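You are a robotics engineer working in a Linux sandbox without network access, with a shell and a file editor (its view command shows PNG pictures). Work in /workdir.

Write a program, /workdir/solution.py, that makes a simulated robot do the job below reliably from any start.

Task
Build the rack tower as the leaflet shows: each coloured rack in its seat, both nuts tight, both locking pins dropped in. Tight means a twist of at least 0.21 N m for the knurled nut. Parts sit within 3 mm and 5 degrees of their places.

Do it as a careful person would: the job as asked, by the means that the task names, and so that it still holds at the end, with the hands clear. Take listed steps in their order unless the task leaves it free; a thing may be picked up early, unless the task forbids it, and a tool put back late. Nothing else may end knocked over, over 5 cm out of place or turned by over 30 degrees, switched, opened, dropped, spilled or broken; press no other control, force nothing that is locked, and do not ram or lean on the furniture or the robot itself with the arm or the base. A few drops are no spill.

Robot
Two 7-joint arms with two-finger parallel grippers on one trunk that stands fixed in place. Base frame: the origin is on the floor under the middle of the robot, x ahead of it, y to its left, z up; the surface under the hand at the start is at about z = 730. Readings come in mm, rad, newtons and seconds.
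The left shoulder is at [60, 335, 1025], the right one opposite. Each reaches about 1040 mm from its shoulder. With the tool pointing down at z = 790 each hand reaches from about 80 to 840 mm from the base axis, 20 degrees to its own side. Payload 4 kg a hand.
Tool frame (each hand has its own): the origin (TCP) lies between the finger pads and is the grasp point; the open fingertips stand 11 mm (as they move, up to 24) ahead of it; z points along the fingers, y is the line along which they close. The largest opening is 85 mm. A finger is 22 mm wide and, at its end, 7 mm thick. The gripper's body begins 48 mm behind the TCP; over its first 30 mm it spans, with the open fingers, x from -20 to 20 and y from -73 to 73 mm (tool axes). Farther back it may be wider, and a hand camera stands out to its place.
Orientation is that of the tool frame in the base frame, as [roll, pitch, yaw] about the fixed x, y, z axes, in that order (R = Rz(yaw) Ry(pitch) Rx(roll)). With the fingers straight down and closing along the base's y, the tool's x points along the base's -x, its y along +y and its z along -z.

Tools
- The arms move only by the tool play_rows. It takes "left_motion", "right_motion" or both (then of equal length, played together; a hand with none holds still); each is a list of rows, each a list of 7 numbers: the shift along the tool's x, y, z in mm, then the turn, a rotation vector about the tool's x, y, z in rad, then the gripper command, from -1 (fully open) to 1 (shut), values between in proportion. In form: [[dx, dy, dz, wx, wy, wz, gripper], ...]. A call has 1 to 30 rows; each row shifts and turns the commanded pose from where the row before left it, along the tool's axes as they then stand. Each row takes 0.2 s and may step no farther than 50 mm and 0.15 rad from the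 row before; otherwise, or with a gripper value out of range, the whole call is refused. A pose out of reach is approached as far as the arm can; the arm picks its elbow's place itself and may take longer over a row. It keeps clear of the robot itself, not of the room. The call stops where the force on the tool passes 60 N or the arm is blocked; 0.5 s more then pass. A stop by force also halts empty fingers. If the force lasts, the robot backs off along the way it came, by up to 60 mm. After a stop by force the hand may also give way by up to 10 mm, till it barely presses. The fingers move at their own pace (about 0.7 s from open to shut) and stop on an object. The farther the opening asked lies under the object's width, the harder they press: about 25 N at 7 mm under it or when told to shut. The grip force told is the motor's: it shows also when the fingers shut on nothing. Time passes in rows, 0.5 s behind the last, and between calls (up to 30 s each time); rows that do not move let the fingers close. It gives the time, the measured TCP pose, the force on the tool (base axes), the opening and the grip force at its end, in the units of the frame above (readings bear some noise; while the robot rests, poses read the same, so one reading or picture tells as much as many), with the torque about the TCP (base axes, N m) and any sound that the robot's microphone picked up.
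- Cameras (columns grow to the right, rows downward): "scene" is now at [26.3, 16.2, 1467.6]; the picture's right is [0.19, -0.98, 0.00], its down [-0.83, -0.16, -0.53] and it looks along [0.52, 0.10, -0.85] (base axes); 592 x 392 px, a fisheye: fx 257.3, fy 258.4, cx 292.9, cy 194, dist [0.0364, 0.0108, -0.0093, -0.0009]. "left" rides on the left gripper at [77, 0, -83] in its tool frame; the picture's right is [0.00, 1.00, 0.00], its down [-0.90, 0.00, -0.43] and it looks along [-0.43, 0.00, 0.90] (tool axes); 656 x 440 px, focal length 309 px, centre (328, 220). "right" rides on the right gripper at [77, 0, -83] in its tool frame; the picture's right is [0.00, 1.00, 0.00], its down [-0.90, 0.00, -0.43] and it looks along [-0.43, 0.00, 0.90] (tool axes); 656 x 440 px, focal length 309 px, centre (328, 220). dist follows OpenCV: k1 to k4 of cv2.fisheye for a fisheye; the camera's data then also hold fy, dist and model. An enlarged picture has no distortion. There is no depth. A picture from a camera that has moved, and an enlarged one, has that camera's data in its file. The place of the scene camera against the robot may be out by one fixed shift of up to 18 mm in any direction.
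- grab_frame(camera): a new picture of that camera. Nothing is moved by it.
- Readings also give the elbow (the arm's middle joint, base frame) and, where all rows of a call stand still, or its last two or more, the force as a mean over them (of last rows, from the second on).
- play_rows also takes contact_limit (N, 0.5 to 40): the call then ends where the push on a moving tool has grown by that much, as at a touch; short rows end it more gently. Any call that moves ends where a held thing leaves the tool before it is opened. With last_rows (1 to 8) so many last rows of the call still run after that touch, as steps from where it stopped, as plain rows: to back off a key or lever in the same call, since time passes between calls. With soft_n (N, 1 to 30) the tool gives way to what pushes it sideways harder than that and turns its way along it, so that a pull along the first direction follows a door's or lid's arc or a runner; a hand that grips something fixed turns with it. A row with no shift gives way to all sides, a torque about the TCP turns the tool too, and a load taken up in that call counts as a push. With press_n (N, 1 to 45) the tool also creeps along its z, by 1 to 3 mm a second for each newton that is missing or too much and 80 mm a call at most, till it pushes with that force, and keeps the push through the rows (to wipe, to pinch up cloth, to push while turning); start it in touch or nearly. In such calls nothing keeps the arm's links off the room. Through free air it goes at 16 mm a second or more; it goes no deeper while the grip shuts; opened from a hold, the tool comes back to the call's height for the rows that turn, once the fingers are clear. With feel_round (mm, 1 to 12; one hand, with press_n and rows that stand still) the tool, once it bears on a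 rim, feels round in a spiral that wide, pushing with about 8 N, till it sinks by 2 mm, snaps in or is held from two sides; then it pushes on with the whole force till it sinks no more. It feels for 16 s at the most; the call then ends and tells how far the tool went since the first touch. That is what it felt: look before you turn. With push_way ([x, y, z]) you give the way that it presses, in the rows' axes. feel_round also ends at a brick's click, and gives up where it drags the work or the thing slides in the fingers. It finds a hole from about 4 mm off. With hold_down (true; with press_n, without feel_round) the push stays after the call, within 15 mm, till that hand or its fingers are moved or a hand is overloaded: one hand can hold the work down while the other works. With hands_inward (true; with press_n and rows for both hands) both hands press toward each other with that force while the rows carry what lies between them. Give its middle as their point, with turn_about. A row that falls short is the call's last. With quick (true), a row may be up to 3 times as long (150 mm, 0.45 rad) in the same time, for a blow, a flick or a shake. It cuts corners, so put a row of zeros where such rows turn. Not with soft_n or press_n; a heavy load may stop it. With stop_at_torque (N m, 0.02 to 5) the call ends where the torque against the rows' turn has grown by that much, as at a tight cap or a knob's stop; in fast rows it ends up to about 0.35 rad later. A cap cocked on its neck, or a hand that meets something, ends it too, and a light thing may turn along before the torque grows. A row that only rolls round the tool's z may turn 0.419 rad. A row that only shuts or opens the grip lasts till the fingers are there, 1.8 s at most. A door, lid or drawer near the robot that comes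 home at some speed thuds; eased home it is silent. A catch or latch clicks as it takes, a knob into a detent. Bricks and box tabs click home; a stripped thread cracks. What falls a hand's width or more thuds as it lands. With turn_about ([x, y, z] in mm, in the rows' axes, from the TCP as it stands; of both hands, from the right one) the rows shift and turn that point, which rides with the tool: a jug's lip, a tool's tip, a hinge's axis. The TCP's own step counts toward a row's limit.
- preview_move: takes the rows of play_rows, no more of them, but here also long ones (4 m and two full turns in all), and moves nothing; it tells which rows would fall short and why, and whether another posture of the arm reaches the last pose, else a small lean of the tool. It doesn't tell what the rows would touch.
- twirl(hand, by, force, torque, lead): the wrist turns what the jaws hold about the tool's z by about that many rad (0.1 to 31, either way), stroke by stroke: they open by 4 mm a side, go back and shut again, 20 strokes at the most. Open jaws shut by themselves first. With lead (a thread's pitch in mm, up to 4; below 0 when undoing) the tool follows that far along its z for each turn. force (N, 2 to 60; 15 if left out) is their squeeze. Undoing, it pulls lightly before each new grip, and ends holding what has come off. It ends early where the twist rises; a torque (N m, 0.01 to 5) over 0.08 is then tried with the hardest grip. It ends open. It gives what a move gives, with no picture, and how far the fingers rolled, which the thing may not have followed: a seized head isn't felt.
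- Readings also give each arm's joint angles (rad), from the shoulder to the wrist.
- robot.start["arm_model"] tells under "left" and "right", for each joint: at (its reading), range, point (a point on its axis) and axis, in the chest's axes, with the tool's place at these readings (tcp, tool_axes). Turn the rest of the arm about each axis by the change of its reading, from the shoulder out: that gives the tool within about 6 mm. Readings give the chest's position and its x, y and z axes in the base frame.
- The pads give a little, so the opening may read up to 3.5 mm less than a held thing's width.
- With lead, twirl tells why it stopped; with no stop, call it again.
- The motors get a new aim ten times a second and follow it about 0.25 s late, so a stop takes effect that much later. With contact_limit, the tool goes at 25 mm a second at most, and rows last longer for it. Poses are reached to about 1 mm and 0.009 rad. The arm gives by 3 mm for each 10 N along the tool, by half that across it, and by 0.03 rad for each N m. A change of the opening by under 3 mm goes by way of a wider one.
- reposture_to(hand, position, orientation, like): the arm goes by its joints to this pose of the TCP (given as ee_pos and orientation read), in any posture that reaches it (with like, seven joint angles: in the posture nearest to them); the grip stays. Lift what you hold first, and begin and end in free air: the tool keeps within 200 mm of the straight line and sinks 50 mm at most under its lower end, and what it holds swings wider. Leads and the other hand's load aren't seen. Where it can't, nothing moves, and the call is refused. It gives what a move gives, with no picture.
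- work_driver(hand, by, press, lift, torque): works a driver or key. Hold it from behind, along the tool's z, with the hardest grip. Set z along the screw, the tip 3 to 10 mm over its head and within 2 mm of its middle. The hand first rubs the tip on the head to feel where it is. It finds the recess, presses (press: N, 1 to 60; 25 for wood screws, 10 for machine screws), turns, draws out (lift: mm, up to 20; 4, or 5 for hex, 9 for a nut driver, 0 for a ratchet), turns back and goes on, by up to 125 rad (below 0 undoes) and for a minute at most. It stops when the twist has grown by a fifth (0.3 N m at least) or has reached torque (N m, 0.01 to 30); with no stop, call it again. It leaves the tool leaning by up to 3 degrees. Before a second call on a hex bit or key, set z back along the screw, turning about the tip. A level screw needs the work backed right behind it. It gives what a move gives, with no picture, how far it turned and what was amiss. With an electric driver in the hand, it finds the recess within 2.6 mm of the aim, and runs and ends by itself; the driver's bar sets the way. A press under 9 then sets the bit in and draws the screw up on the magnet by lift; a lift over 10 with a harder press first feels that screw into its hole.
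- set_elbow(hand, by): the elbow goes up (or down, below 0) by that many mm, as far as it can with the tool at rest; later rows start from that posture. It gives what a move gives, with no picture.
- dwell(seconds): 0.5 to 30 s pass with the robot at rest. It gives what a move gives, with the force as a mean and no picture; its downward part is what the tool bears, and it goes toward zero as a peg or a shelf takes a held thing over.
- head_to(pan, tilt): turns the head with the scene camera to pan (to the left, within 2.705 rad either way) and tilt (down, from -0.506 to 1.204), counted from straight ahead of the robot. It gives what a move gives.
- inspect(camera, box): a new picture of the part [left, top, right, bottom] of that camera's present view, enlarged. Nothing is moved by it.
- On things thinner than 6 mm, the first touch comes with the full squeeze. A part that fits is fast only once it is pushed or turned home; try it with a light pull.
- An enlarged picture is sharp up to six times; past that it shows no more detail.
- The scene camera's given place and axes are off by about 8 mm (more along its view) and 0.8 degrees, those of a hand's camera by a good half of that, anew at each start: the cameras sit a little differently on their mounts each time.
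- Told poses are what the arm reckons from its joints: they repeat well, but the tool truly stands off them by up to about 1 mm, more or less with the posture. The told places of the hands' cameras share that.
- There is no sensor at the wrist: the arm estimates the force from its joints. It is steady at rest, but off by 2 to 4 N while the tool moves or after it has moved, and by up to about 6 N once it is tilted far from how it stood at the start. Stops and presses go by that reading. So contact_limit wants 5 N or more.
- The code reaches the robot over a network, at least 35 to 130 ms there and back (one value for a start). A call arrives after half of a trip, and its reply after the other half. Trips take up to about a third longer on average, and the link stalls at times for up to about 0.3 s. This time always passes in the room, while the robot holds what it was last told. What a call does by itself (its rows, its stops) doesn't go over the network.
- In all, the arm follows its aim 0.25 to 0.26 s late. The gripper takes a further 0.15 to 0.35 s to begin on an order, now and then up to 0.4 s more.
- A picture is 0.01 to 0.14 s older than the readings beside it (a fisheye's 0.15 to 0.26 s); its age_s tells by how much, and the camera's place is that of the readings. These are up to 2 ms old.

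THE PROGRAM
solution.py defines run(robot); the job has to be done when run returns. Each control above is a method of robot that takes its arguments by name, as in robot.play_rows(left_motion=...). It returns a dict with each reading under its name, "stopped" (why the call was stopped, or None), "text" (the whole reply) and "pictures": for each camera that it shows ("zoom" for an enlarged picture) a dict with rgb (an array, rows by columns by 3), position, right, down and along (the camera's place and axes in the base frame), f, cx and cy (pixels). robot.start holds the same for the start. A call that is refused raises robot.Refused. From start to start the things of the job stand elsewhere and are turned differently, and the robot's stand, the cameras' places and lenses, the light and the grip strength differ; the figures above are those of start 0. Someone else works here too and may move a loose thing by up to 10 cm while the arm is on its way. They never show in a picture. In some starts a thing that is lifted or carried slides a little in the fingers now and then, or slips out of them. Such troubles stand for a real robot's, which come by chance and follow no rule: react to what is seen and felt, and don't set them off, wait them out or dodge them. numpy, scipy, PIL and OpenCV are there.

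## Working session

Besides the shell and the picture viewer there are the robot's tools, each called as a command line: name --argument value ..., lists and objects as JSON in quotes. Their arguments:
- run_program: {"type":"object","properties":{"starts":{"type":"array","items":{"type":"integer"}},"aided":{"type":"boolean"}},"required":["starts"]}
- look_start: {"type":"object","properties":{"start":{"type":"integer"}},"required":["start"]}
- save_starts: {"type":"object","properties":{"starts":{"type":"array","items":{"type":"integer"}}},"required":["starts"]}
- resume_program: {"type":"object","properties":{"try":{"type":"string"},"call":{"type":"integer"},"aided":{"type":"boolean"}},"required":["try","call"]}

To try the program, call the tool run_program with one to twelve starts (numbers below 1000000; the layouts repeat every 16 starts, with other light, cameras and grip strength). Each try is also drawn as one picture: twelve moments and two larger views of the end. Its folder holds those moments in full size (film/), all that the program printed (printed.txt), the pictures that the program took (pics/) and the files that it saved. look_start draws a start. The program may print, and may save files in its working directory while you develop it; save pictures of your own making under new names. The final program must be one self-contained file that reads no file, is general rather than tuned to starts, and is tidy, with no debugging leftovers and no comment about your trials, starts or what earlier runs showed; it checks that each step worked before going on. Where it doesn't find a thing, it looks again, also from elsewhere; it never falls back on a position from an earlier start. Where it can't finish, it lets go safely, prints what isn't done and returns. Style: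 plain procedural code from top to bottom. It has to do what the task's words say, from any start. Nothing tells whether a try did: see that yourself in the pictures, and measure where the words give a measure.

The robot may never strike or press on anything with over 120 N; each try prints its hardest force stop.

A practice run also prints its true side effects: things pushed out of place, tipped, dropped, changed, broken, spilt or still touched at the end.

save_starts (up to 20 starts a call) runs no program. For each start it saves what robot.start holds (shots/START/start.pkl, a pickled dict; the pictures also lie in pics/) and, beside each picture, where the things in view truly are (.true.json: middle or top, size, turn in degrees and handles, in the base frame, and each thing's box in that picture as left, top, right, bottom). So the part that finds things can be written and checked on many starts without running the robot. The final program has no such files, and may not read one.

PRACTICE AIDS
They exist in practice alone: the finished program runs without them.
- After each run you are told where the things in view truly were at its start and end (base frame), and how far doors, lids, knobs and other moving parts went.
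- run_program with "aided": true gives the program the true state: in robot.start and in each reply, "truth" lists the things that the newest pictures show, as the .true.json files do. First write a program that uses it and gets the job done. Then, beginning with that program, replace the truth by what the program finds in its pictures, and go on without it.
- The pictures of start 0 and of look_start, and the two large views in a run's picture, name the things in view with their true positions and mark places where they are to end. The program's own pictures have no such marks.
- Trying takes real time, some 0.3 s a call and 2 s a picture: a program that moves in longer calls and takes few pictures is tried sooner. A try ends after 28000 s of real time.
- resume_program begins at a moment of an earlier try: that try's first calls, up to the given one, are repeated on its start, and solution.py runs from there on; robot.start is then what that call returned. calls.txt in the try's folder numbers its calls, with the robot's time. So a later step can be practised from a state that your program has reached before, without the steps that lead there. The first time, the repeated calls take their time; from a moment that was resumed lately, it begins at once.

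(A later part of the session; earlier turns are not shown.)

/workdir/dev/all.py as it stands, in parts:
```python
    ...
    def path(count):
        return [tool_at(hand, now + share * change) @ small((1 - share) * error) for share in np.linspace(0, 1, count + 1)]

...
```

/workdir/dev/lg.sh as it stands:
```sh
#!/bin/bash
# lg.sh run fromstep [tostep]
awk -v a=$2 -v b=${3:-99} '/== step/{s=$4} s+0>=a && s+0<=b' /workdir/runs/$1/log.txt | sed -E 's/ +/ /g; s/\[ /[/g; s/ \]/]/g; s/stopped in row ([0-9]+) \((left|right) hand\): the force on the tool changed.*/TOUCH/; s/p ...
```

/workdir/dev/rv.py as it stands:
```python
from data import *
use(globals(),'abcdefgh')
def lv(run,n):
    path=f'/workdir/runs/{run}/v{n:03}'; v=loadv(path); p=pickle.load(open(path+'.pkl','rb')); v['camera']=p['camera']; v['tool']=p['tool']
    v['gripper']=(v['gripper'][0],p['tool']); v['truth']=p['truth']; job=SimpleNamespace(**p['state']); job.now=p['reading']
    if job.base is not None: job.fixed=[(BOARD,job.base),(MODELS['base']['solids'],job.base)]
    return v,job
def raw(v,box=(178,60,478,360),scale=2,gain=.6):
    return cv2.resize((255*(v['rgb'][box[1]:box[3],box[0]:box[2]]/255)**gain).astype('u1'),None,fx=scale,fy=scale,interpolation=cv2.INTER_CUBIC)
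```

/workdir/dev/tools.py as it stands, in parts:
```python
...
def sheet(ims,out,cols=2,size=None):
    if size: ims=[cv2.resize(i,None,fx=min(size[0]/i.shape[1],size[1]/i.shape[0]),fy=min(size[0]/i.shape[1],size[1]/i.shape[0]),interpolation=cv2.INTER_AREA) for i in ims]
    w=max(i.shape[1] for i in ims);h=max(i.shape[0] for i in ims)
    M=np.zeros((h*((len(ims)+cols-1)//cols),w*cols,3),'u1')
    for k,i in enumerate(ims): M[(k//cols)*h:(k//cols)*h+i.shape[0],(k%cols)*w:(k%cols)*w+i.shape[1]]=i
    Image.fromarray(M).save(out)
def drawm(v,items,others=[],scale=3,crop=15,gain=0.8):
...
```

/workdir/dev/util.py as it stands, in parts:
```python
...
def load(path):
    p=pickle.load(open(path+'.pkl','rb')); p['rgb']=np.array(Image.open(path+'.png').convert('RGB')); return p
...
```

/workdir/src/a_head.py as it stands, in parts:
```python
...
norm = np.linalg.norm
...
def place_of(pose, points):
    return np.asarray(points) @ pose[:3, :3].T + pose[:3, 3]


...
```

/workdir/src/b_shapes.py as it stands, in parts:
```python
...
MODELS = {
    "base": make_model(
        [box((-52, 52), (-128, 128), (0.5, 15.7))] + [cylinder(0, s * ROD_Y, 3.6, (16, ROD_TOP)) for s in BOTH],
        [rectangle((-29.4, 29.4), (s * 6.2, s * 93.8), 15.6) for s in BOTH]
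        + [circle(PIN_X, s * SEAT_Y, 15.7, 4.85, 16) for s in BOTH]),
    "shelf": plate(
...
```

```bash
cd /workdir; python3 - <<'E'
import sys; sys.path.insert(0,'dev')
from rv import *
ims=[]
for run,n in (('012_start1',64),('012_start11',55),('012_start0',108),('012_start3',79),('012_start3',83),('012_start5',121)):
    v,job=lv(run,n); k=job.held['thing']['kind']; P=v['tool']@job.held['pose']
    ims.append(drawm(v,[(MODELS[k],P)],scale=2,crop=None,gain=.6)[120:780,300:1010])
sheet(ims,'view/a.png',3,(640,600))
E
```

```text
(no output)
```

View /workdir/view/a.png

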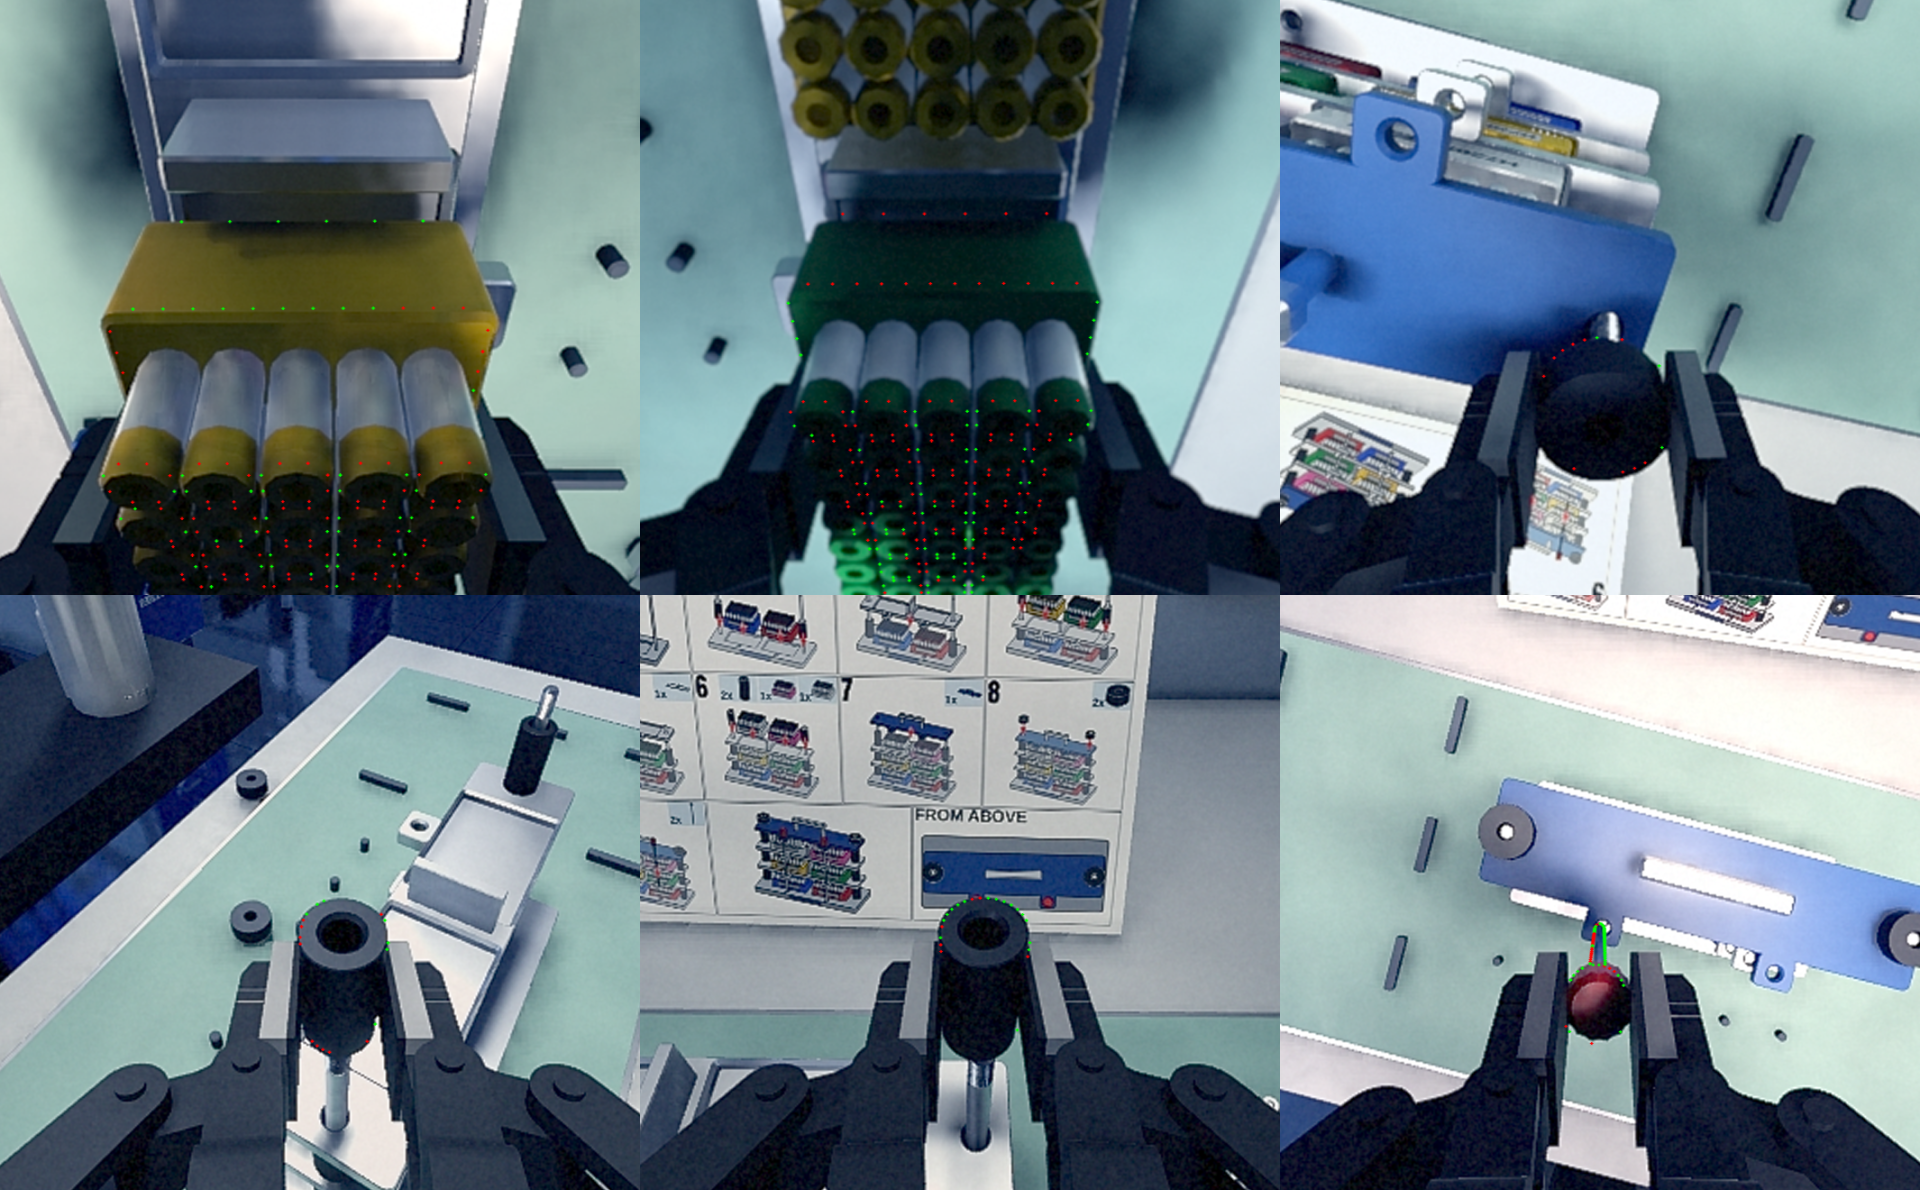

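```bash
cd /workdir; cat > dev/t_slide.py <<'E'
from rv import *
import collections
def true_of(v,kind,P):
    mid=place_of(P,MODELS[kind]['middle']); T=[t for t in v['truth'] if kind in t['name'] and norm(mid-t['centre'])<40]
    return min(T,key=lambda t:norm(mid-t['centre'])) if T else None
def held_views(pat):
    for d in sorted(glob.glob(f'/workdir/runs/{pat}')):
        last=None
        for f in sorted(glob.glob(d+'/v*.pkl')):
            p=pickle.load(open(f,'rb')); h=p['state']['held']
            if h: yield os.path.basename(d),int(f[-7:-4]),p,h,last is None
            last=h
if __name__=='__main__':
  E=collections.defaultdict(list)
  for run,n,p,h,first in held_views(sys.argv[1]):
    if not first: continue
    k=h['thing']['kind']; P=p['tool']@h['pose']; t=true_of(p,k,P)
    if not t: continue
    d=t['centre']-place_of(P,MODELS[k]['middle']); tilt=min(t['tilt'],abs(180-t['tilt']),abs(90-t['tilt'])); E[k].append(d)
    if norm(d)>2.6 or tilt>2: print(run,n,k,'world',d.round(1),'tool',(d@p['tool'][:3,:3]).round(1),'tilt',t['tilt'],'w',p['reading'][h['hand']+'_gripper_width'])
  for k,e in E.items(): print(k,len(e),np.median(e,0).round(1),np.std(e,0).round(1))
E
python3 dev/t_slide.py '01[12]*'; grep -h -B3 -A3 "left the tool" runs/012*/log.txt | cut -c1-150 | head -30; dev/lg.sh 012_start10 18 18
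```

```text
011_start0 15 shelf world [-0.  -0.7 -6.6] tool [-0.1  0.7  6.6] tilt 3 w 6.1
012_start0 84 shelf world [ 1.3 -0.3 -6.3] tool [1.3 0.3 6.3] tilt 2 w 6.1
012_start11 22 spacer world [1.6 0.4 2.4] tool [ 2.9 -0.4 -0. ] tilt 0 w 20.1
012_start14 29 rack world [-0.3 -0.  -6.6] tool [1.4 0.3 6.5] tilt 1 w 52.8
012_start3 22 spacer world [-2.3  0.7  2. ] tool [ 0.4 -0.7 -3. ] tilt 0 w 19.9
012_start3 26 spacer world [1.8 1.3 2.6] tool [ 3.2 -1.3 -0. ] tilt 0 w 19.2
012_start3 31 rack world [-1.  -0.3  3.5] tool [-0.4  1.  -3.5] tilt 0 w 53.3
012_start3 35 rack world [-0.3 -1.7  2.2] tool [ 1.2  0.3 -2.5] tilt 1 w 52.8
012_start3 39 rack world [-1.1 -1.5  2.2] tool [ 1.1  1.1 -2.5] tilt 1 w 53.3
012_start3 53 spacer world [-1.   1.4  2.9] tool [ 1.  -1.7 -2.7] tilt 0 w 19.2
012_start3 59 spacer world [-1.3  0.5  2.7] tool [ 0.1  0.9 -2.9] tilt 0 w 19.7
012_start3 72 spacer world [-1.   0.9  4.5] tool [ 1.2 -1.2 -4.4] tilt 1 w 19.2
012_start5 40 rack world [ 1.6  1.7 -2.4] tool [-1.7 -1.1  2.6] tilt 1 w 53.9
012_start9 56 rack world [-0.1  1.6  2.1] tool [ 1.1 -0.1 -2.4] tilt 0 w 52.8
spacer 46 [0.2 0.4 0.6] [0.9 0.9 1.1]
rack 44 [ 0.3 -0.2  0.6] [0.6 1.  1.5]
shelf 13 [-0.  -0.3  1.1] [0.9 0.4 2.8]
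top plate 3 [-0.  -0.3  0.9] [0.2 0.5 1. ]
pin 3 [-0.3 -0.5 -0.5] [0.7 1.3 0.7]
nut 1 [ 0.8 -0.6  1.8] [0. 0. 0.]
575  v79 track shelf [439. 371. 745.] [ 0.1 -0.2 -0.   0.  -0.   0.1] sup 0.76 true[ 1. -1. -0.] tilt 0
575   #390 play_rows {'contact_limit': 12} F [1.3 0.5 0.2] w 26.9 
582   took True w 6.1
582   #394 play_rows {} F [0.  1.9 0.3] w 0.0 stopped in row 8 (left hand): the held thing left the tool; the commanded pose is now the measured one
584   travel left False [570.  81. 967.] [-39.2 207.9  22.9   2.8   0.6   3.2] [-0.21  0.5  -0.52  1.45  0.3   1.28 -0.41]
595 STOCK 3 views 3s {}
595 take shelf [479. 347. 744.] left cost 0.0 lean [-0.  0.  0.] seat
--
710  v96 track pink rack [ 540. -422.  729.] [-0.2  0.3  0.   0.  -0.   0.1] sup 0.88 true[ 0. -1.  0.] tilt 0
710   #484 play_rows {'contact_limit': 12} F [0. 1. 1.] w 75.2 
717   took True w 52.7
717   #488 play_rows {} F [-2.4  4.3  0.1] w 0.0 stopped in row 17 (right hand): the held thing left the tool; the commanded pose is now the measured 
721   travel right False [570.  31. 904.] [ 26.3 -70.2  70.2   0.3   0.1  13.5] [ 0.61  0.79  0.29  0.92 -0.21  1.46 -1.71]
736 STOCK 3 views 1s {}
736 take pink rack [ 624. -207.  737.] right cost 0.0 lean [-0. -0. 90.] seat
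--
1074  v83 track pin [ 704. -374.  742.] [-0.1 -0.4 -0.   0.2  0.   0.2] sup 0.61 true[-60.   1.   1.] tilt 1
1074   #460 play_rows {'contact_limit': 12} F [-2.2  0.3  2.9] w 34.6 
1080   took True w 16.1
1080   #464 play_rows {} F [-0.5  1.5  4.2] w 0.0 stopped in row 9 (right hand): the held thing left the tool; the commanded pose is now the measured 
1083   travel right False [ 576.   82. 1106.] [ 118.9 -215.3  -58.6    1.     2.4    3.7] [ 0.45  0.64  0.13  1.01  0.12  1.17 -0.59]
1097 STOCK 3 views 4s {'pin': 1}
1097 take pin [ 645. -375.  742.] right cost 0.2 lean [ -0. -24.  -0.] seat
--
237  v32 track red rack [590. -75. 737.] [ 0.2  0.9 -0.  -0.   0.   0. ] sup 0.83 true[-0. -0.  1.] tilt 0
237   #149 play_rows {'contact_limit': 12} F [ 1.6 -2.8  1.7] w 75.2 
243   took True w 45.9
243   #153 play_rows {} F [ 1.8 -1.2 -1.4] w 0.0 stopped in row 28 (left hand): the held thing left the tool; the commanded pose is now the measured o
250   travel left False [620. 133. 801.] [-13.1 -59.7 169.9   5.2 -12.4 -82.5] [ 0.48  0.74  0.2   1.01 -0.23  1.37 -0.41]
262 STOCK 3 views 1s {}
1070 == step 18 call 455 ('pin', 'pin', (-38, 50, 8))
1070 take pin [704 -374 742] right cost 0.2 lean [0 -24 0] seat
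1074 v83 track pin [704 -374 742] [-0.1 -0.4 0 0.2 0 0.2] sup 0.61 true[-60 1 1] tilt 1
1074 #460 c12 F [-2.2 0.3 2.9] w 34.6 
1080 took True w 16.1
1080 #464 play_rows {} F [-0.5 1.5 4.2] w 0.0 stopped in row 9 (right hand): the held thing left the tool; the commanded pose is now the measured one
1083 travel right False [576 82 1106] [118.9 -215.3 -58.6 1 2.4 3.7] [0.45 0.64 0.13 1.01 0.12 1.17 -0.59]
1097 STOCK 3 views 4s {'pin': 1}
1097 take pin [645 -375 742] right cost 0.2 lean [0 -24 0] seat
1105 v87 track pin [645 -375 742] [0 -1.8 0 -0.2 0 -0.5] sup 0.53 true[0 2 0] tilt 1
1105 #481 c12 F [-0.9 0.3 -0.2] w 35.3 
1112 took True w 16.1
1117 v88 in_hand [-1 -0.1 0 0.6 -0.6 0.3] sup 0.69 0.5s true[0 1 0] tilt 1
1117 seat [0.26 -0.62 0]
1121 v89 in_hand [0 0.1 0 0 -0.1 0] sup 0.73 0.0s true[0 0 0] tilt 0
1121 seat [0.17 -0.59 0]
1122 #493 c10 F [-0.8 1.2 7.1] w 15.7 
1129 left 0.3 off [-0.6 2 0.3 0.3 0 0]
1133 v90 track pin [582 80 746] [-0.4 0.3 0 0 0 0] sup 0.50 true[0 1 0] tilt 0
```

```bash
cd /workdir; ls; wc -l src/*.py dev/*.py
```

```text
dev
pics
runs
shots
solution.py
src
start0
view
    70 src/a_head.py
   145 src/b_shapes.py
   205 src/c_vision.py
    76 src/d_arms.py
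   299 src/e_find.py
   206 src/f_plan.py
   150 src/g_move.py
   281 src/h_job.py
  1432 dev/all.py
    19 dev/collect.py
    22 dev/data.py
    67 dev/debug.py
    23 dev/fix1.py
    54 dev/geo1.py
    12 dev/geo2.py
    45 dev/geo3.py
    33 dev/leaf1.py
    41 dev/lib0.py
    41 dev/lib1.py
    49 dev/lib2.py
    11 dev/mk.py
    13 dev/mont.py
     9 dev/rv.py
     9 dev/t1.py
    39 dev/t2.py
     9 dev/t_base.py
    16 dev/t_cand.py
    10 dev/t_f2.py
    11 dev/t_fail.py
    21 dev/t_find.py
    15 dev/t_leaf.py
    17 dev/t_miss.py
    30 dev/t_plan.py
     9 dev/t_show.py
    21 dev/t_slide.py
    41 dev/tools.py
    17 dev/util.py
  3568 total
```

```bash
cd /workdir; cat src/a_head.py src/b_shapes.py
```

```text
"""Build the rack tower of the leaflet with two arms and their hand cameras.

Lengths are in mm, angles in rad, and poses are 4 x 4 matrices in the base frame.
A part's own frame lies under its middle, with the axes it has in the finished
tower: x away from the robot, y along the plates, z up.
"""
from functools import cache
from itertools import islice, product
from types import SimpleNamespace

import cv2
import numpy as np
from scipy.optimize import linear_sum_assignment, linprog
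from scipy.spatial.transform import Rotation

inv = np.linalg.inv
norm = np.linalg.norm
rad = np.radians


# ------------------------------------------------------------------ poses

def frame(place=(0, 0, 0), axes=np.eye(3)):
    pose = np.eye(4)
    pose[:3, :3], pose[:3, 3] = axes, place
    return pose


def shift(x=0.0, y=0.0, z=0.0):
    return frame((x, y, z))


def turn(axis, angle):
    i, j = {"x": (1, 2), "y": (2, 0), "z": (0, 1)}[axis]
    pose = np.eye(4)
    pose[i, i] = pose[j, j] = np.cos(angle)
    pose[j, i], pose[i, j] = np.sin(angle), -np.sin(angle)
    return pose


def small(step):
    """The pose of a shift and a rotation vector."""
    return frame(step[:3], cv2.Rodrigues(np.asarray(step[3:], float))[0])


def rotation_vector(axes):
    return Rotation.from_matrix(axes[:3, :3]).as_rotvec()


def step_of(pose):
    return np.r_[pose[:3, 3], rotation_vector(pose)]


def place_of(pose, points):
    return np.asarray(points) @ pose[:3, :3].T + pose[:3, 3]


def apart(a, b):
    """Distance and angle between two poses."""
    return norm(a[:3, 3] - b[:3, 3]), norm(rotation_vector(a[:3, :3].T @ b[:3, :3]))


def lean_of(pose):
    return np.arccos(np.clip(pose[2, 2], -1, 1))


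def yaw_of(pose):
    return np.arctan2(pose[1, 0] - pose[0, 1], pose[0, 0] + pose[1, 1])


# ------------------------------------------------------------------ shapes

def box(x, y, z):
    """A solid from its ranges: middle, half sizes, and 0 for a box or 1 for an upright cylinder."""
    low, high = np.sort(np.array([x, y, z], float)).T
    return [*(low + high) / 2, *(high - low) / 2, 0]


def cylinder(x, y, radius, z):
    return [x, y, (z[0] + z[1]) / 2, radius, radius, (z[1] - z[0]) / 2, 1]


def line(a, b, pitch):
    """Edge points from a to b, each with its direction."""
    a, b = np.array(a, float), np.array(b, float)
    count = max(1, int(round(norm(b - a) / pitch)))
    points = a + (b - a) * (np.arange(count)[:, None] + 0.5) / count
    return np.hstack([points, np.tile((b - a) / norm(b - a), (count, 1))])


def circle(x, y, z, radius, count):
    angle = (np.arange(count) + 0.5) * 2 * np.pi / count
    c, s = np.cos(angle), np.sin(angle)
    return np.column_stack([x + radius * c, y + radius * s, z + 0 * c, -s, c, 0 * c])


def rectangle(x, y, z, pitch=4):
    """The edge points of a level rectangle, without its rounded corners."""
    return np.vstack([line((x[0] + 2, v, z), (x[1] - 2, v, z), pitch) for v in y]
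                     + [line((u, y[0] + 2, z), (u, y[1] - 2, z), pitch) for u in x])


def surface(solids, pitch):
    """Points spread over the faces of solids."""
    points = []
    for row in solids:
        steps = [np.linspace(-1, 1, int(np.ceil(2 * half / pitch)) + 1) for half in row[3:6]]
        unit = np.stack(np.meshgrid(*steps), -1).reshape(-1, 3)
        unit = unit[np.abs(unit).max(1) == 1]
        if row[6]:
            unit[:, :2] *= (np.abs(unit[:, :2]).max(1) / (norm(unit[:, :2], axis=1) + 1e-9))[:, None]
        points.append(row[:3] + unit * row[3:6])
    return np.vstack(points)


def make_model(solids, marks=(), paint=None, plain=0):
    """A part: its solids, and as edges the marks and the rims of all solids but the first plain ones."""
    solids = np.array(solids, float)
    edges = [np.zeros((0, 6))] + list(marks)
    for row in solids[plain:]:
        if not row[6]:
            x, y, z = np.column_stack([row[:3] - row[3:6], row[:3] + row[3:6]])
            edges += [rectangle(x, y, z[1]), rectangle(x, y, z[0], 8)]
    low, high = (solids[:, :3] - solids[:, 3:6]).min(0), (solids[:, :3] + solids[:, 3:6]).max(0)
    return {"solids": solids, "edges": np.vstack(edges), "paint": paint, "middle": (low + high) / 2,
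            "skin": surface(solids, 5), "cylinders": [row for row in solids[plain:] if row[6]]}


def finger_tip(opening):
    """How far the fingertips stand ahead of the TCP."""
    return 24.4 - 13.4 * (opening / 85) ** 2.3


def gripper_solids(opening, margin=0.0):
    """The gripper in the tool frame; the first FINGER_SOLIDS are those that its own camera sees."""
    tip, gap = finger_tip(opening), opening / 2
    solids = [box((-16, 16), (-22, 22), (-90, -48))]
    for s in (-1, 1):
        solids += [box((-11, 11), (s * gap, s * (gap + 7)), (tip - 38, tip)),
                   box((-7.5, 7.5), (s * (gap + 7), s * (gap + 13)), (tip - 38, tip - 6)),
                   box((-14, 14), (s * (gap + 1), s * (gap + 19)), (tip - 52, tip - 34)),
                   box((-10, 10), (s * (gap + 19), s * (gap + 32)), (tip - 58, tip - 40)),
                   box((-20, 20), (s * (0.6 * gap + 2), s * (gap + 14)), (tip - 68, tip - 44)),
                   box((-20, 20), (s * (0.2 * gap + 3), s * (0.6 * gap + 18)), (-88, tip - 62)),
                   box((-9, 9), (s * (gap + 14), s * (53 + 0.48 * gap)), (tip - 75, tip - 52)),
                   box((-12, 12), (s * 30, s * (65 + 0.2 * gap)), (-100, tip - 72))]
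    solids += [box((66, 103), (-21, 21), (-122, -85)), box((35, 70), (-12, 12), (-134, -104)),
               box((35, 86), (-46, 46), (-171, -143)), box((-58, -27), (-21, 21), (-125, -84)),
               cylinder(0, 0, 40, (-350, -100))]
    solids = np.array(solids)
    solids[:, 3:6] += margin
    return solids


FINGER_SOLIDS = 17



# ------------------------------------------------------------------ the kit

BOTH = (1, -1)
TABLE_Z, MAT, RESTS = 730, 8, 16
ROD_Y, ROD_TOP, SEAT_Y, PIN_X = 112, 180.7, 50, -38
BASE_TOP, SHELF, TOP_PLATE, SPACER = 16, 9, 8, 42
POCKETS = (6, 4, 4)


def plate(thickness, solids, marks, handle):
    """A plate with its two tabs, four holes and a handle."""
    tabs = [box((-47.5, -29.7), (s * 39, s * 61), (0.5, thickness)) for s in BOTH]
    top = thickness - 0.3
    marks = marks + [rectangle((-29.7, 29.7), (-124.8, 124.8), top), rectangle((-29.7, 29.7), (-124.8, 124.8), 0.5, 9)]
    for s in BOTH:
        marks += [circle(0, s * ROD_Y, thickness, 4.7, 16), circle(PIN_X, s * SEAT_Y, thickness, 4.2, 12),
                  line((-47.4, s * 41, top), (-47.4, s * 59, top), 3),
                  line((-45.5, s * 39, top), (-31, s * 39, top), 3), line((-45.5, s * 61, top), (-31, s * 61, top), 3)]
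    marks = np.vstack(marks)
    under_tab = (np.abs(marks[:, 0] + 29.7) < 0.1) & (np.abs(np.abs(marks[:, 1]) - SEAT_Y) < 11)
    return make_model(solids + tabs + [handle], [marks[~under_tab]], plain=len(solids) + 2)


MODELS = {
    "base": make_model(
        [box((-52, 52), (-128, 128), (0.5, 15.7))] + [cylinder(0, s * ROD_Y, 3.6, (16, ROD_TOP)) for s in BOTH],
        [rectangle((-29.4, 29.4), (s * 6.2, s * 93.8), 15.6) for s in BOTH]
        + [circle(PIN_X, s * SEAT_Y, 15.7, 4.85, 16) for s in BOTH]),
    "shelf": plate(
        SHELF,
        [box((-29.7, 29.7), y, (0.5, z)) for y, z in (((-124.8, 124.8), 5), ((-7, 7), 9), ((93, 124.8), 9),
                                                    ((-124.8, -93), 9))]
        + [box((s * 27.8, s * 29.7), (-93, 93), (5, 8.5)) for s in BOTH],
        [rectangle((-27.3, 27.3), (s * 8, s * 92), 5.2) for s in BOTH]
        + [line((-26, s * y, 9), (26, s * y, 9), 4) for s in BOTH for y in (6.3, 93.6)],
        box((-21.5, 21.5), (-2.5, 2.5), (9, 35))),
    "top plate": plate(
        TOP_PLATE,
        [box((-29.7, 29.7), (-124.8, 124.8), (0.5, 8))] + [cylinder(0, s * 33, 4.5, (8, 29)) for s in BOTH],
        [], box((-5, 5), (-40, 40), (29, 39.5))),
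    "rack": make_model(
        [box((-22, 22), (-35.5, 35.5), (24, 43.5)), box((-26.3, 26.3), (-40.8, 40.8), (0.5, 23.5))],
        [circle(9 * i - 18, 9 * j - 31.5, 44, 4.1, 8) for i in range(5) for j in range(8)], "bright", plain=1),
    "spacer": make_model([cylinder(0, 0, 9.9, (0, SPACER))], paint="dark"),
    "nut": make_model([cylinder(0, 0, 8.7, (0, 5.5)), cylinder(0, 0, 14.7, (5.5, 17.8))], paint="dark", plain=1),
    "pin": make_model([cylinder(0, 0, 7.6, (160, 178)), cylinder(0, 0, 2.5, (0, 160))], paint="red"),
    "leaflet": make_model(
        [box((0, 3), (-210, 210), (6, 303))],
        [line((0, -210, z), (0, 210, z), 12) for z in (6, 14, 101, 189)]
        + [line((0, y, low), (0, y, high), 6) for y, low, high in
           ((210, 6, 290), (-210, 6, 290), (100, 14, 276), (0, 101, 276), (-100, 101, 276), (-50, 14, 101))], plain=1)}

# The mat that the base is fixed on, in the base's frame, with its pegs, plate rests and pin holder.
MAT_X, MAT_Y = (-212, 122), (-425, 425)
BOARD = np.array([box(MAT_X, MAT_Y, (-MAT, 0)), box((4, 105), (-419, -391), (0, 43))]
                 + [cylinder(-105, y, 3, (0, 11)) for y in range(-125, 126, 50)]
                 + [box((x - 23, x + 23), (y - 4, y + 4), (0, 8)) for x in (-130, -25, 80) for y in (212, 368)])
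```

```bash
cd /workdir; cat src/c_vision.py src/d_arms.py
```

```text
# ------------------------------------------------------------------ solids in space

def solids_at(placed):
    """One table of the solids of all (solids, pose) pairs: axes, middles, half sizes, roundness."""
    rows = np.vstack([solids for solids, _ in placed])
    axes = np.concatenate([np.tile(pose[:3, :3], (len(solids), 1, 1)) for solids, pose in placed])
    middles = np.vstack([place_of(pose, solids[:, :3]) for solids, pose in placed])
    return axes, middles, rows[:, 3:6], rows[:, 6] > 0


def crossings(points, ends, table):
    """Where the ways from the points to the ends enter and leave each solid, as shares of the way."""
    axes, middles, half, is_round = table
    half = half[:, None]
    start = (points - middles[:, None]) @ axes
    way = (ends - middles[:, None]) @ axes - start + 1e-9
    low, high = (-half - start) / way, (half - start) / way
    enter, leave = np.minimum(low, high).max(2), np.maximum(low, high).min(2)
    a, b = (way[..., :2] ** 2).sum(2), (way * start)[..., :2].sum(2)
    root = np.sqrt(np.maximum(b * b - a * ((start[..., :2] ** 2).sum(2) - half[..., 0] ** 2), 0))
    return (np.where(is_round[:, None], np.maximum(enter, (-b - root) / a), enter),
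            np.where(is_round[:, None], np.minimum(leave, (-b + root) / a), leave))


def hidden(points, eye, table):
    """Which points have a solid between them and the eye."""
    axes, middles, half, is_round = table
    centre = points.mean(0)
    ray = centre - eye
    along = np.clip((middles - eye) @ ray / (ray @ ray), 0, 1)
    near = (norm(eye + along[:, None] * ray - middles, axis=1)
            < norm(half, axis=1) + along * norm(points - centre, axis=1).max() + 30)
    enter, leave = crossings(points, eye, (axes[near], middles[near], half[near] - 0.3, is_round[near]))
    return (np.minimum(leave, 1) > np.maximum(enter, 0)).any(0)


def distances(points, table):
    """The distance of each point from the nearest solid, below 0 inside it."""
    axes, middles, half, is_round = table
    out = np.abs((points - middles[:, None]) @ axes)
    radial = np.hypot(out[is_round, :, 0], out[is_round, :, 1])
    out[is_round, :, 0] = out[is_round, :, 1] = radial
    out -= half[:, None]
    out[is_round, :, 1] = np.minimum(out[is_round, :, 1], 0)
    return (norm(np.maximum(out, 0), axis=2) + np.minimum(out.max(2), 0)).min(0)


def heights_over(spots, table, ground):
    """How high the solids stand over the given x, y places."""
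    count = len(spots)
    enter, leave = crossings(np.column_stack([spots, np.full(count, ground + 1000.0)]),
                             np.column_stack([spots, np.full(count, float(ground))]), table)
    return ground + 1000 * np.maximum((1 - enter) * (leave > enter), 0).max(0)


# ------------------------------------------------------------------ pictures and edges

def make_view(picture, hand, tool, opening):
    """A picture with its camera, its colour gradients and the gripper that is in its way."""
    rgb = picture["rgb"].astype(np.float32)
    tone = cv2.GaussianBlur(np.sqrt(rgb + 4), (0, 0), 0.8)
    axes = np.column_stack([picture["right"], picture["down"], picture["along"]])
    told = frame(picture["position"], Rotation.from_matrix(axes).as_matrix())
    return {"rgb": rgb, "tone": tone, "told": told, "camera": told, "hand": hand, "tool": tool,
            "f": picture["f"], "centre": np.array([picture["cx"], picture["cy"]]) - 0.5,
            "gx": cv2.Sobel(tone, cv2.CV_32F, 1, 0, scale=1 / 8),
            "gy": cv2.Sobel(tone, cv2.CV_32F, 0, 1, scale=1 / 8),
            "gripper": (gripper_solids(opening, 1.5)[:FINGER_SOLIDS], tool)}


def pixels(view, points):
    """Pixels of points that are given in the camera's frame."""
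    return view["f"] * points[..., :2] / np.maximum(points[..., 2:], 1) + view["centre"]


def project(view, points):
    return pixels(view, place_of(inv(view["camera"]), points))


def in_picture(view, uv, border=3):
    height, width = view["rgb"].shape[:2]
    return ((uv > border) & (uv < (width - 1 - border, height - 1 - border))).all(-1)


def sample(image, uv):
    grid = uv.astype(np.float32).reshape(uv.shape[0], -1, 2)
    values = cv2.remap(image, grid, None, cv2.INTER_LINEAR, borderMode=cv2.BORDER_REPLICATE)
    return values.reshape(uv.shape[:-1] + image.shape[2:])


def outline(model, eye):
    """Points and directions of a model's edges, with the contours of its cylinders seen from the eye."""
    edges = [model["edges"]]
    for x, y, z, radius, _, half, _ in model["cylinders"]:
        to_eye = eye - (x, y, z)
        bearing = np.arctan2(to_eye[1], to_eye[0])
        spread = np.arccos(min(1.0, radius / (np.hypot(*to_eye[:2]) + 1e-9)))
        for angle in (bearing - spread, bearing + spread)[:2 * (spread > 0.1)]:
            foot = np.array([x + radius * np.cos(angle), y + radius * np.sin(angle), z])
            edges.append(line(foot - (0, 0, half - 1), foot + (0, 0, half - 1), 2 + half / 40))
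        for end in (-1, 1):
            rim = circle(x, y, z + end * (half - 0.3), radius - 0.3, 32)
            faces_eye = ((rim[:, :2] - (x, y)) @ to_eye[:2]) > (radius - 0.3) ** 2
            edges.append(rim[faces_eye != (end * to_eye[2] > half)])
    return np.vstack(edges)


def seen_edges(model, pose, view, others):
    """The edge points of a model that a view shows, with their pixels, normals and pixels per mm."""
    eye = view["camera"][:3, 3]
    edges = outline(model, place_of(inv(pose), eye))
    to_camera = inv(view["camera"]) @ pose
    points = place_of(to_camera, edges[:, :3])
    uv = pixels(view, points)
    way = pixels(view, points + 0.2 * edges[:, 3:] @ to_camera[:3, :3].T) - uv
    scale = view["f"] / np.maximum(points[:, 2], 1)
    keep = in_picture(view, uv) & (points[:, 2] > 20) & (norm(way, axis=1) > 0.02 * scale)
    if keep.any():
        table = solids_at([(model["solids"], pose), view["gripper"]] + others)
        keep[keep] = ~hidden(place_of(pose, edges[keep, :3]), eye, table)
    normal = way[keep, ::-1] * (1, -1) / norm(way[keep], axis=1, keepdims=True)
    if model["paint"] == "dark":
        outward = uv[keep] - pixels(view, place_of(to_camera, model["middle"]))
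        normal *= np.sign((normal * outward).sum(1, keepdims=True))
    return edges[keep, :3], uv[keep], normal, scale[keep]


def edge_profiles(view, uv, normal, offsets, dark):
    """The strength of edges that run across each normal, at the offsets along it."""
    spots = uv[:, None] + normal[:, None] * offsets[..., None]
    gx, gy = sample(view["gx"], spots), sample(view["gy"], spots)
    nx, ny = normal[:, None, :1], normal[:, None, 1:]
    across, along = gx * nx + gy * ny, gy * nx - gx * ny
    strength = across.sum(2) / np.sqrt(3) if dark else norm(across, axis=2)
    return np.maximum(strength - 0.7 * norm(along, axis=2), 0)


def match_edges(model, pose, view, others, reach):
    """For each visible edge point, the likeliest edge in the picture within reach (mm)."""
    points, uv, normal, scale = seen_edges(model, pose, view, others)
    if len(points) < 6:
        return None
    span = max(reach * np.median(scale), 1.5)
    step = max(0.5, span / 16)
    offsets = np.arange(-np.ceil(span / step) - 1, np.ceil(span / step) + 2) * step
    strength = edge_profiles(view, uv, normal, offsets, model["paint"] == "dark")
    before, at, after = strength[:, :-2], strength[:, 1:-1], strength[:, 2:]
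    merit = np.sqrt(at) * (at >= before) * (at > after) * np.exp(-(offsets[1:-1] / span) ** 2)
    best = np.arange(len(points)), merit.argmax(1)
    bend = np.minimum(before[best] - 2 * at[best] + after[best], -1e-6)
    offset = offsets[1:-1][best[1]] + step * np.clip((before[best] - after[best]) / bend / 2, -1, 1)
    offset += 0.4 * (model["paint"] == "dark")
    weight = np.clip((at[best] - 0.08) / 0.4, 0, 1) * (merit[best] > 0)
    return {"view": view, "points": points, "normal": normal, "scale": scale, "weight": weight,
            "target": uv + normal * offset[:, None], "offset": offset}


def solve(matches, relation, x, sigma, noise):
    """Robust least squares for x, where relation(x) gives each match's model in its camera's frame."""
    def errors(x):
        return np.concatenate([
            ((pixels(m["view"], place_of(pose, m["points"])) - m["target"]) * m["normal"]).sum(1) / m["scale"]
            for m, pose in zip(matches, relation(x))])

    weight = np.concatenate([m["weight"] * min(1, 60 / len(m["weight"])) for m in matches])
    noise = np.maximum(noise, np.concatenate([0.3 / m["scale"] for m in matches]))
    error = errors(x)
    probe = np.minimum(sigma, 1) * 1e-3
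    slope = np.column_stack([(errors(x + step) - error) / step.sum() for step in np.diag(probe)])
    change = np.zeros(len(x))
    for _ in range(5):
        pull = slope.T * (weight / noise ** 2 / (1 + ((error + slope @ change) / noise / 2) ** 2) ** 2)
        change = np.linalg.solve(pull @ slope + np.diag(sigma ** -2.0), -pull @ error - x / sigma ** 2)
    return x + change


def support(model, pose, views, others):
    """The share of a model's visible edge points that lie on an edge, and how many points that is."""
    hits = count = 0
    for view in views:
        match = match_edges(model, pose, view, others, 1.2)
        if match:
            hits += (match["weight"] * (np.abs(match["offset"]) < np.maximum(1, 0.7 * match["scale"]))).sum()
            count += len(match["weight"])
    return hits / (count + 10), count


def fit(model, pose, views, others, sigma, reaches, pivot=None, x=np.zeros(6)):
    """Move a model from a guessed pose onto the edges in the views; sigma is the guess's doubt about the pivot."""
    if pivot is None:
        pivot = frame(place_of(pose, model["middle"]))
    sigma = np.array(sigma, float)

    def moved(x):
        return pivot @ small(x) @ inv(pivot) @ pose

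    for reach in reaches:
        matches = [m for m in (match_edges(model, moved(x), v, others, reach) for v in views) if m]
        if not matches:
            break
        to_cameras = [inv(m["view"]["camera"]) for m in matches]
        x = solve(matches, lambda x: np.array(to_cameras) @ moved(x), x, sigma, reach / 4)
    return moved(x)


# ------------------------------------------------------------------ the arms' reach

HANDS = ("left", "right")
SIDE = {"left": 1, "right": -1}
SIGNS = {"left": np.array([-1, 1, 1, 1, 1, 1, 1]), "right": np.array([1, 1, -1, 1, -1, 1, -1])}
LIMITS = np.array([3.05, 2.2, 3.05, 2.53, 3.05, 2.04, 3.05])
UPPER_ARM, FOREARM, WRIST = 420.7, 314.4, 309.5
FULL_SPAN, EASY_SPAN = 731, 724
SWIVELS = rad([0, 15, -15, 30, -30, 45, -45, 60, -60])


def shoulder(hand):
    return np.array([60, 335.4 * SIDE[hand], 1024.8])


def pointing(place, bearing, lean=0.0):
    """A tool that points down, its camera toward the bearing; a lean above 0 lifts the camera."""
    return frame(place) @ turn("z", bearing) @ turn("y", -lean) @ turn("x", np.pi)


def tool_at(hand, joints):
    pose = frame(shoulder(hand))
    for angle, axis, length in zip(joints * SIGNS[hand], "zyzyzyz", (0, UPPER_ARM, 0, FOREARM, 0, WRIST, 0)):
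        pose = pose @ turn(axis, angle) @ shift(z=length)
    return pose @ turn("z", np.pi)


def turns(axis, angles):
    i, j = {"y": (2, 0), "z": (0, 1)}[axis]
    axes = np.zeros(np.shape(angles) + (3, 3)) + np.eye(3)
    axes[..., i, i] = axes[..., j, j] = np.cos(angles)
    axes[..., j, i], axes[..., i, j] = np.sin(angles), -np.sin(angles)
    return axes


def three_joints(axes, sign):
    """The angles about z, y and z that make up a rotation, the middle one with the given sign."""
    return np.stack([np.arctan2(sign * axes[..., 1, 2], sign * axes[..., 0, 2]),
                     sign * np.arccos(np.clip(axes[..., 2, 2], -1, 1)),
                     np.arctan2(sign * axes[..., 2, 1], -sign * axes[..., 2, 0])], -1)


def postures(hand, tools, near=None):
    """For each tool pose the easiest joint angles, and their strain, which is infinite out of reach."""
    tools = np.asarray(tools)
    wrist = tools[:, :3, 3] - WRIST * tools[:, :3, 2] - shoulder(hand)
    span = norm(wrist, axis=1)
    bend = np.arccos(np.clip((span ** 2 - UPPER_ARM ** 2 - FOREARM ** 2) / (2 * UPPER_ARM * FOREARM), -1, 1))
    inner = np.arctan2(FOREARM * np.sin(bend), UPPER_ARM + FOREARM * np.cos(bend))
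    upper = (turns("z", np.arctan2(wrist[:, 1], wrist[:, 0])) @ turns("y", np.arccos(wrist[:, 2] / span))
             @ turns("z", SWIVELS[:, None]) @ turns("y", -inner))
    rest = (upper @ turns("y", bend)).swapaxes(-1, -2) @ tools[:, :3, :3] @ turns("z", np.pi)
    elbow = np.broadcast_to(bend[:, None], upper.shape[:2] + (1,))
    joints = np.concatenate([np.concatenate([three_joints(upper, a), elbow, three_joints(rest, b)], -1)
                             for a in (1, -1) for b in (1, -1)]) * SIGNS[hand]
    room = LIMITS - np.abs(joints)
    strain = ((np.maximum(0.5 - room, 0) ** 2).sum(-1) * 8 + np.tile(SWIVELS, 4)[:, None] ** 2
              + 0.3 * joints[..., 2] ** 2 + 0.15 * joints[..., 4] ** 2 + np.maximum(span - 700, 0) / 30)
    strain[(room.min(-1) < 0.1) | (span > FULL_SPAN) | (wrist[:, 0] < 90)] = np.inf
    choice = strain + (0 if near is None else 0.6 * np.abs(joints - near).max(-1))
    best = choice.argmin(0), np.arange(len(tools))
    return joints[best], strain[best]


def within_reach(hand, tool):
    """A tool pose, drawn level toward the shoulder if the arm would be stretched too far."""
    wrist = tool[:3, 3] - WRIST * tool[:3, 2] - shoulder(hand)
    share = np.sqrt(max(EASY_SPAN ** 2 - wrist[2] ** 2, 0)) / norm(wrist[:2])
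    return shift(*min(share - 1, 0) * wrist[:2]) @ tool


def posture(hand, tool, near=None):
    joints, strain = postures(hand, [tool], near)
    return joints[0] if np.isfinite(strain[0]) else None
```

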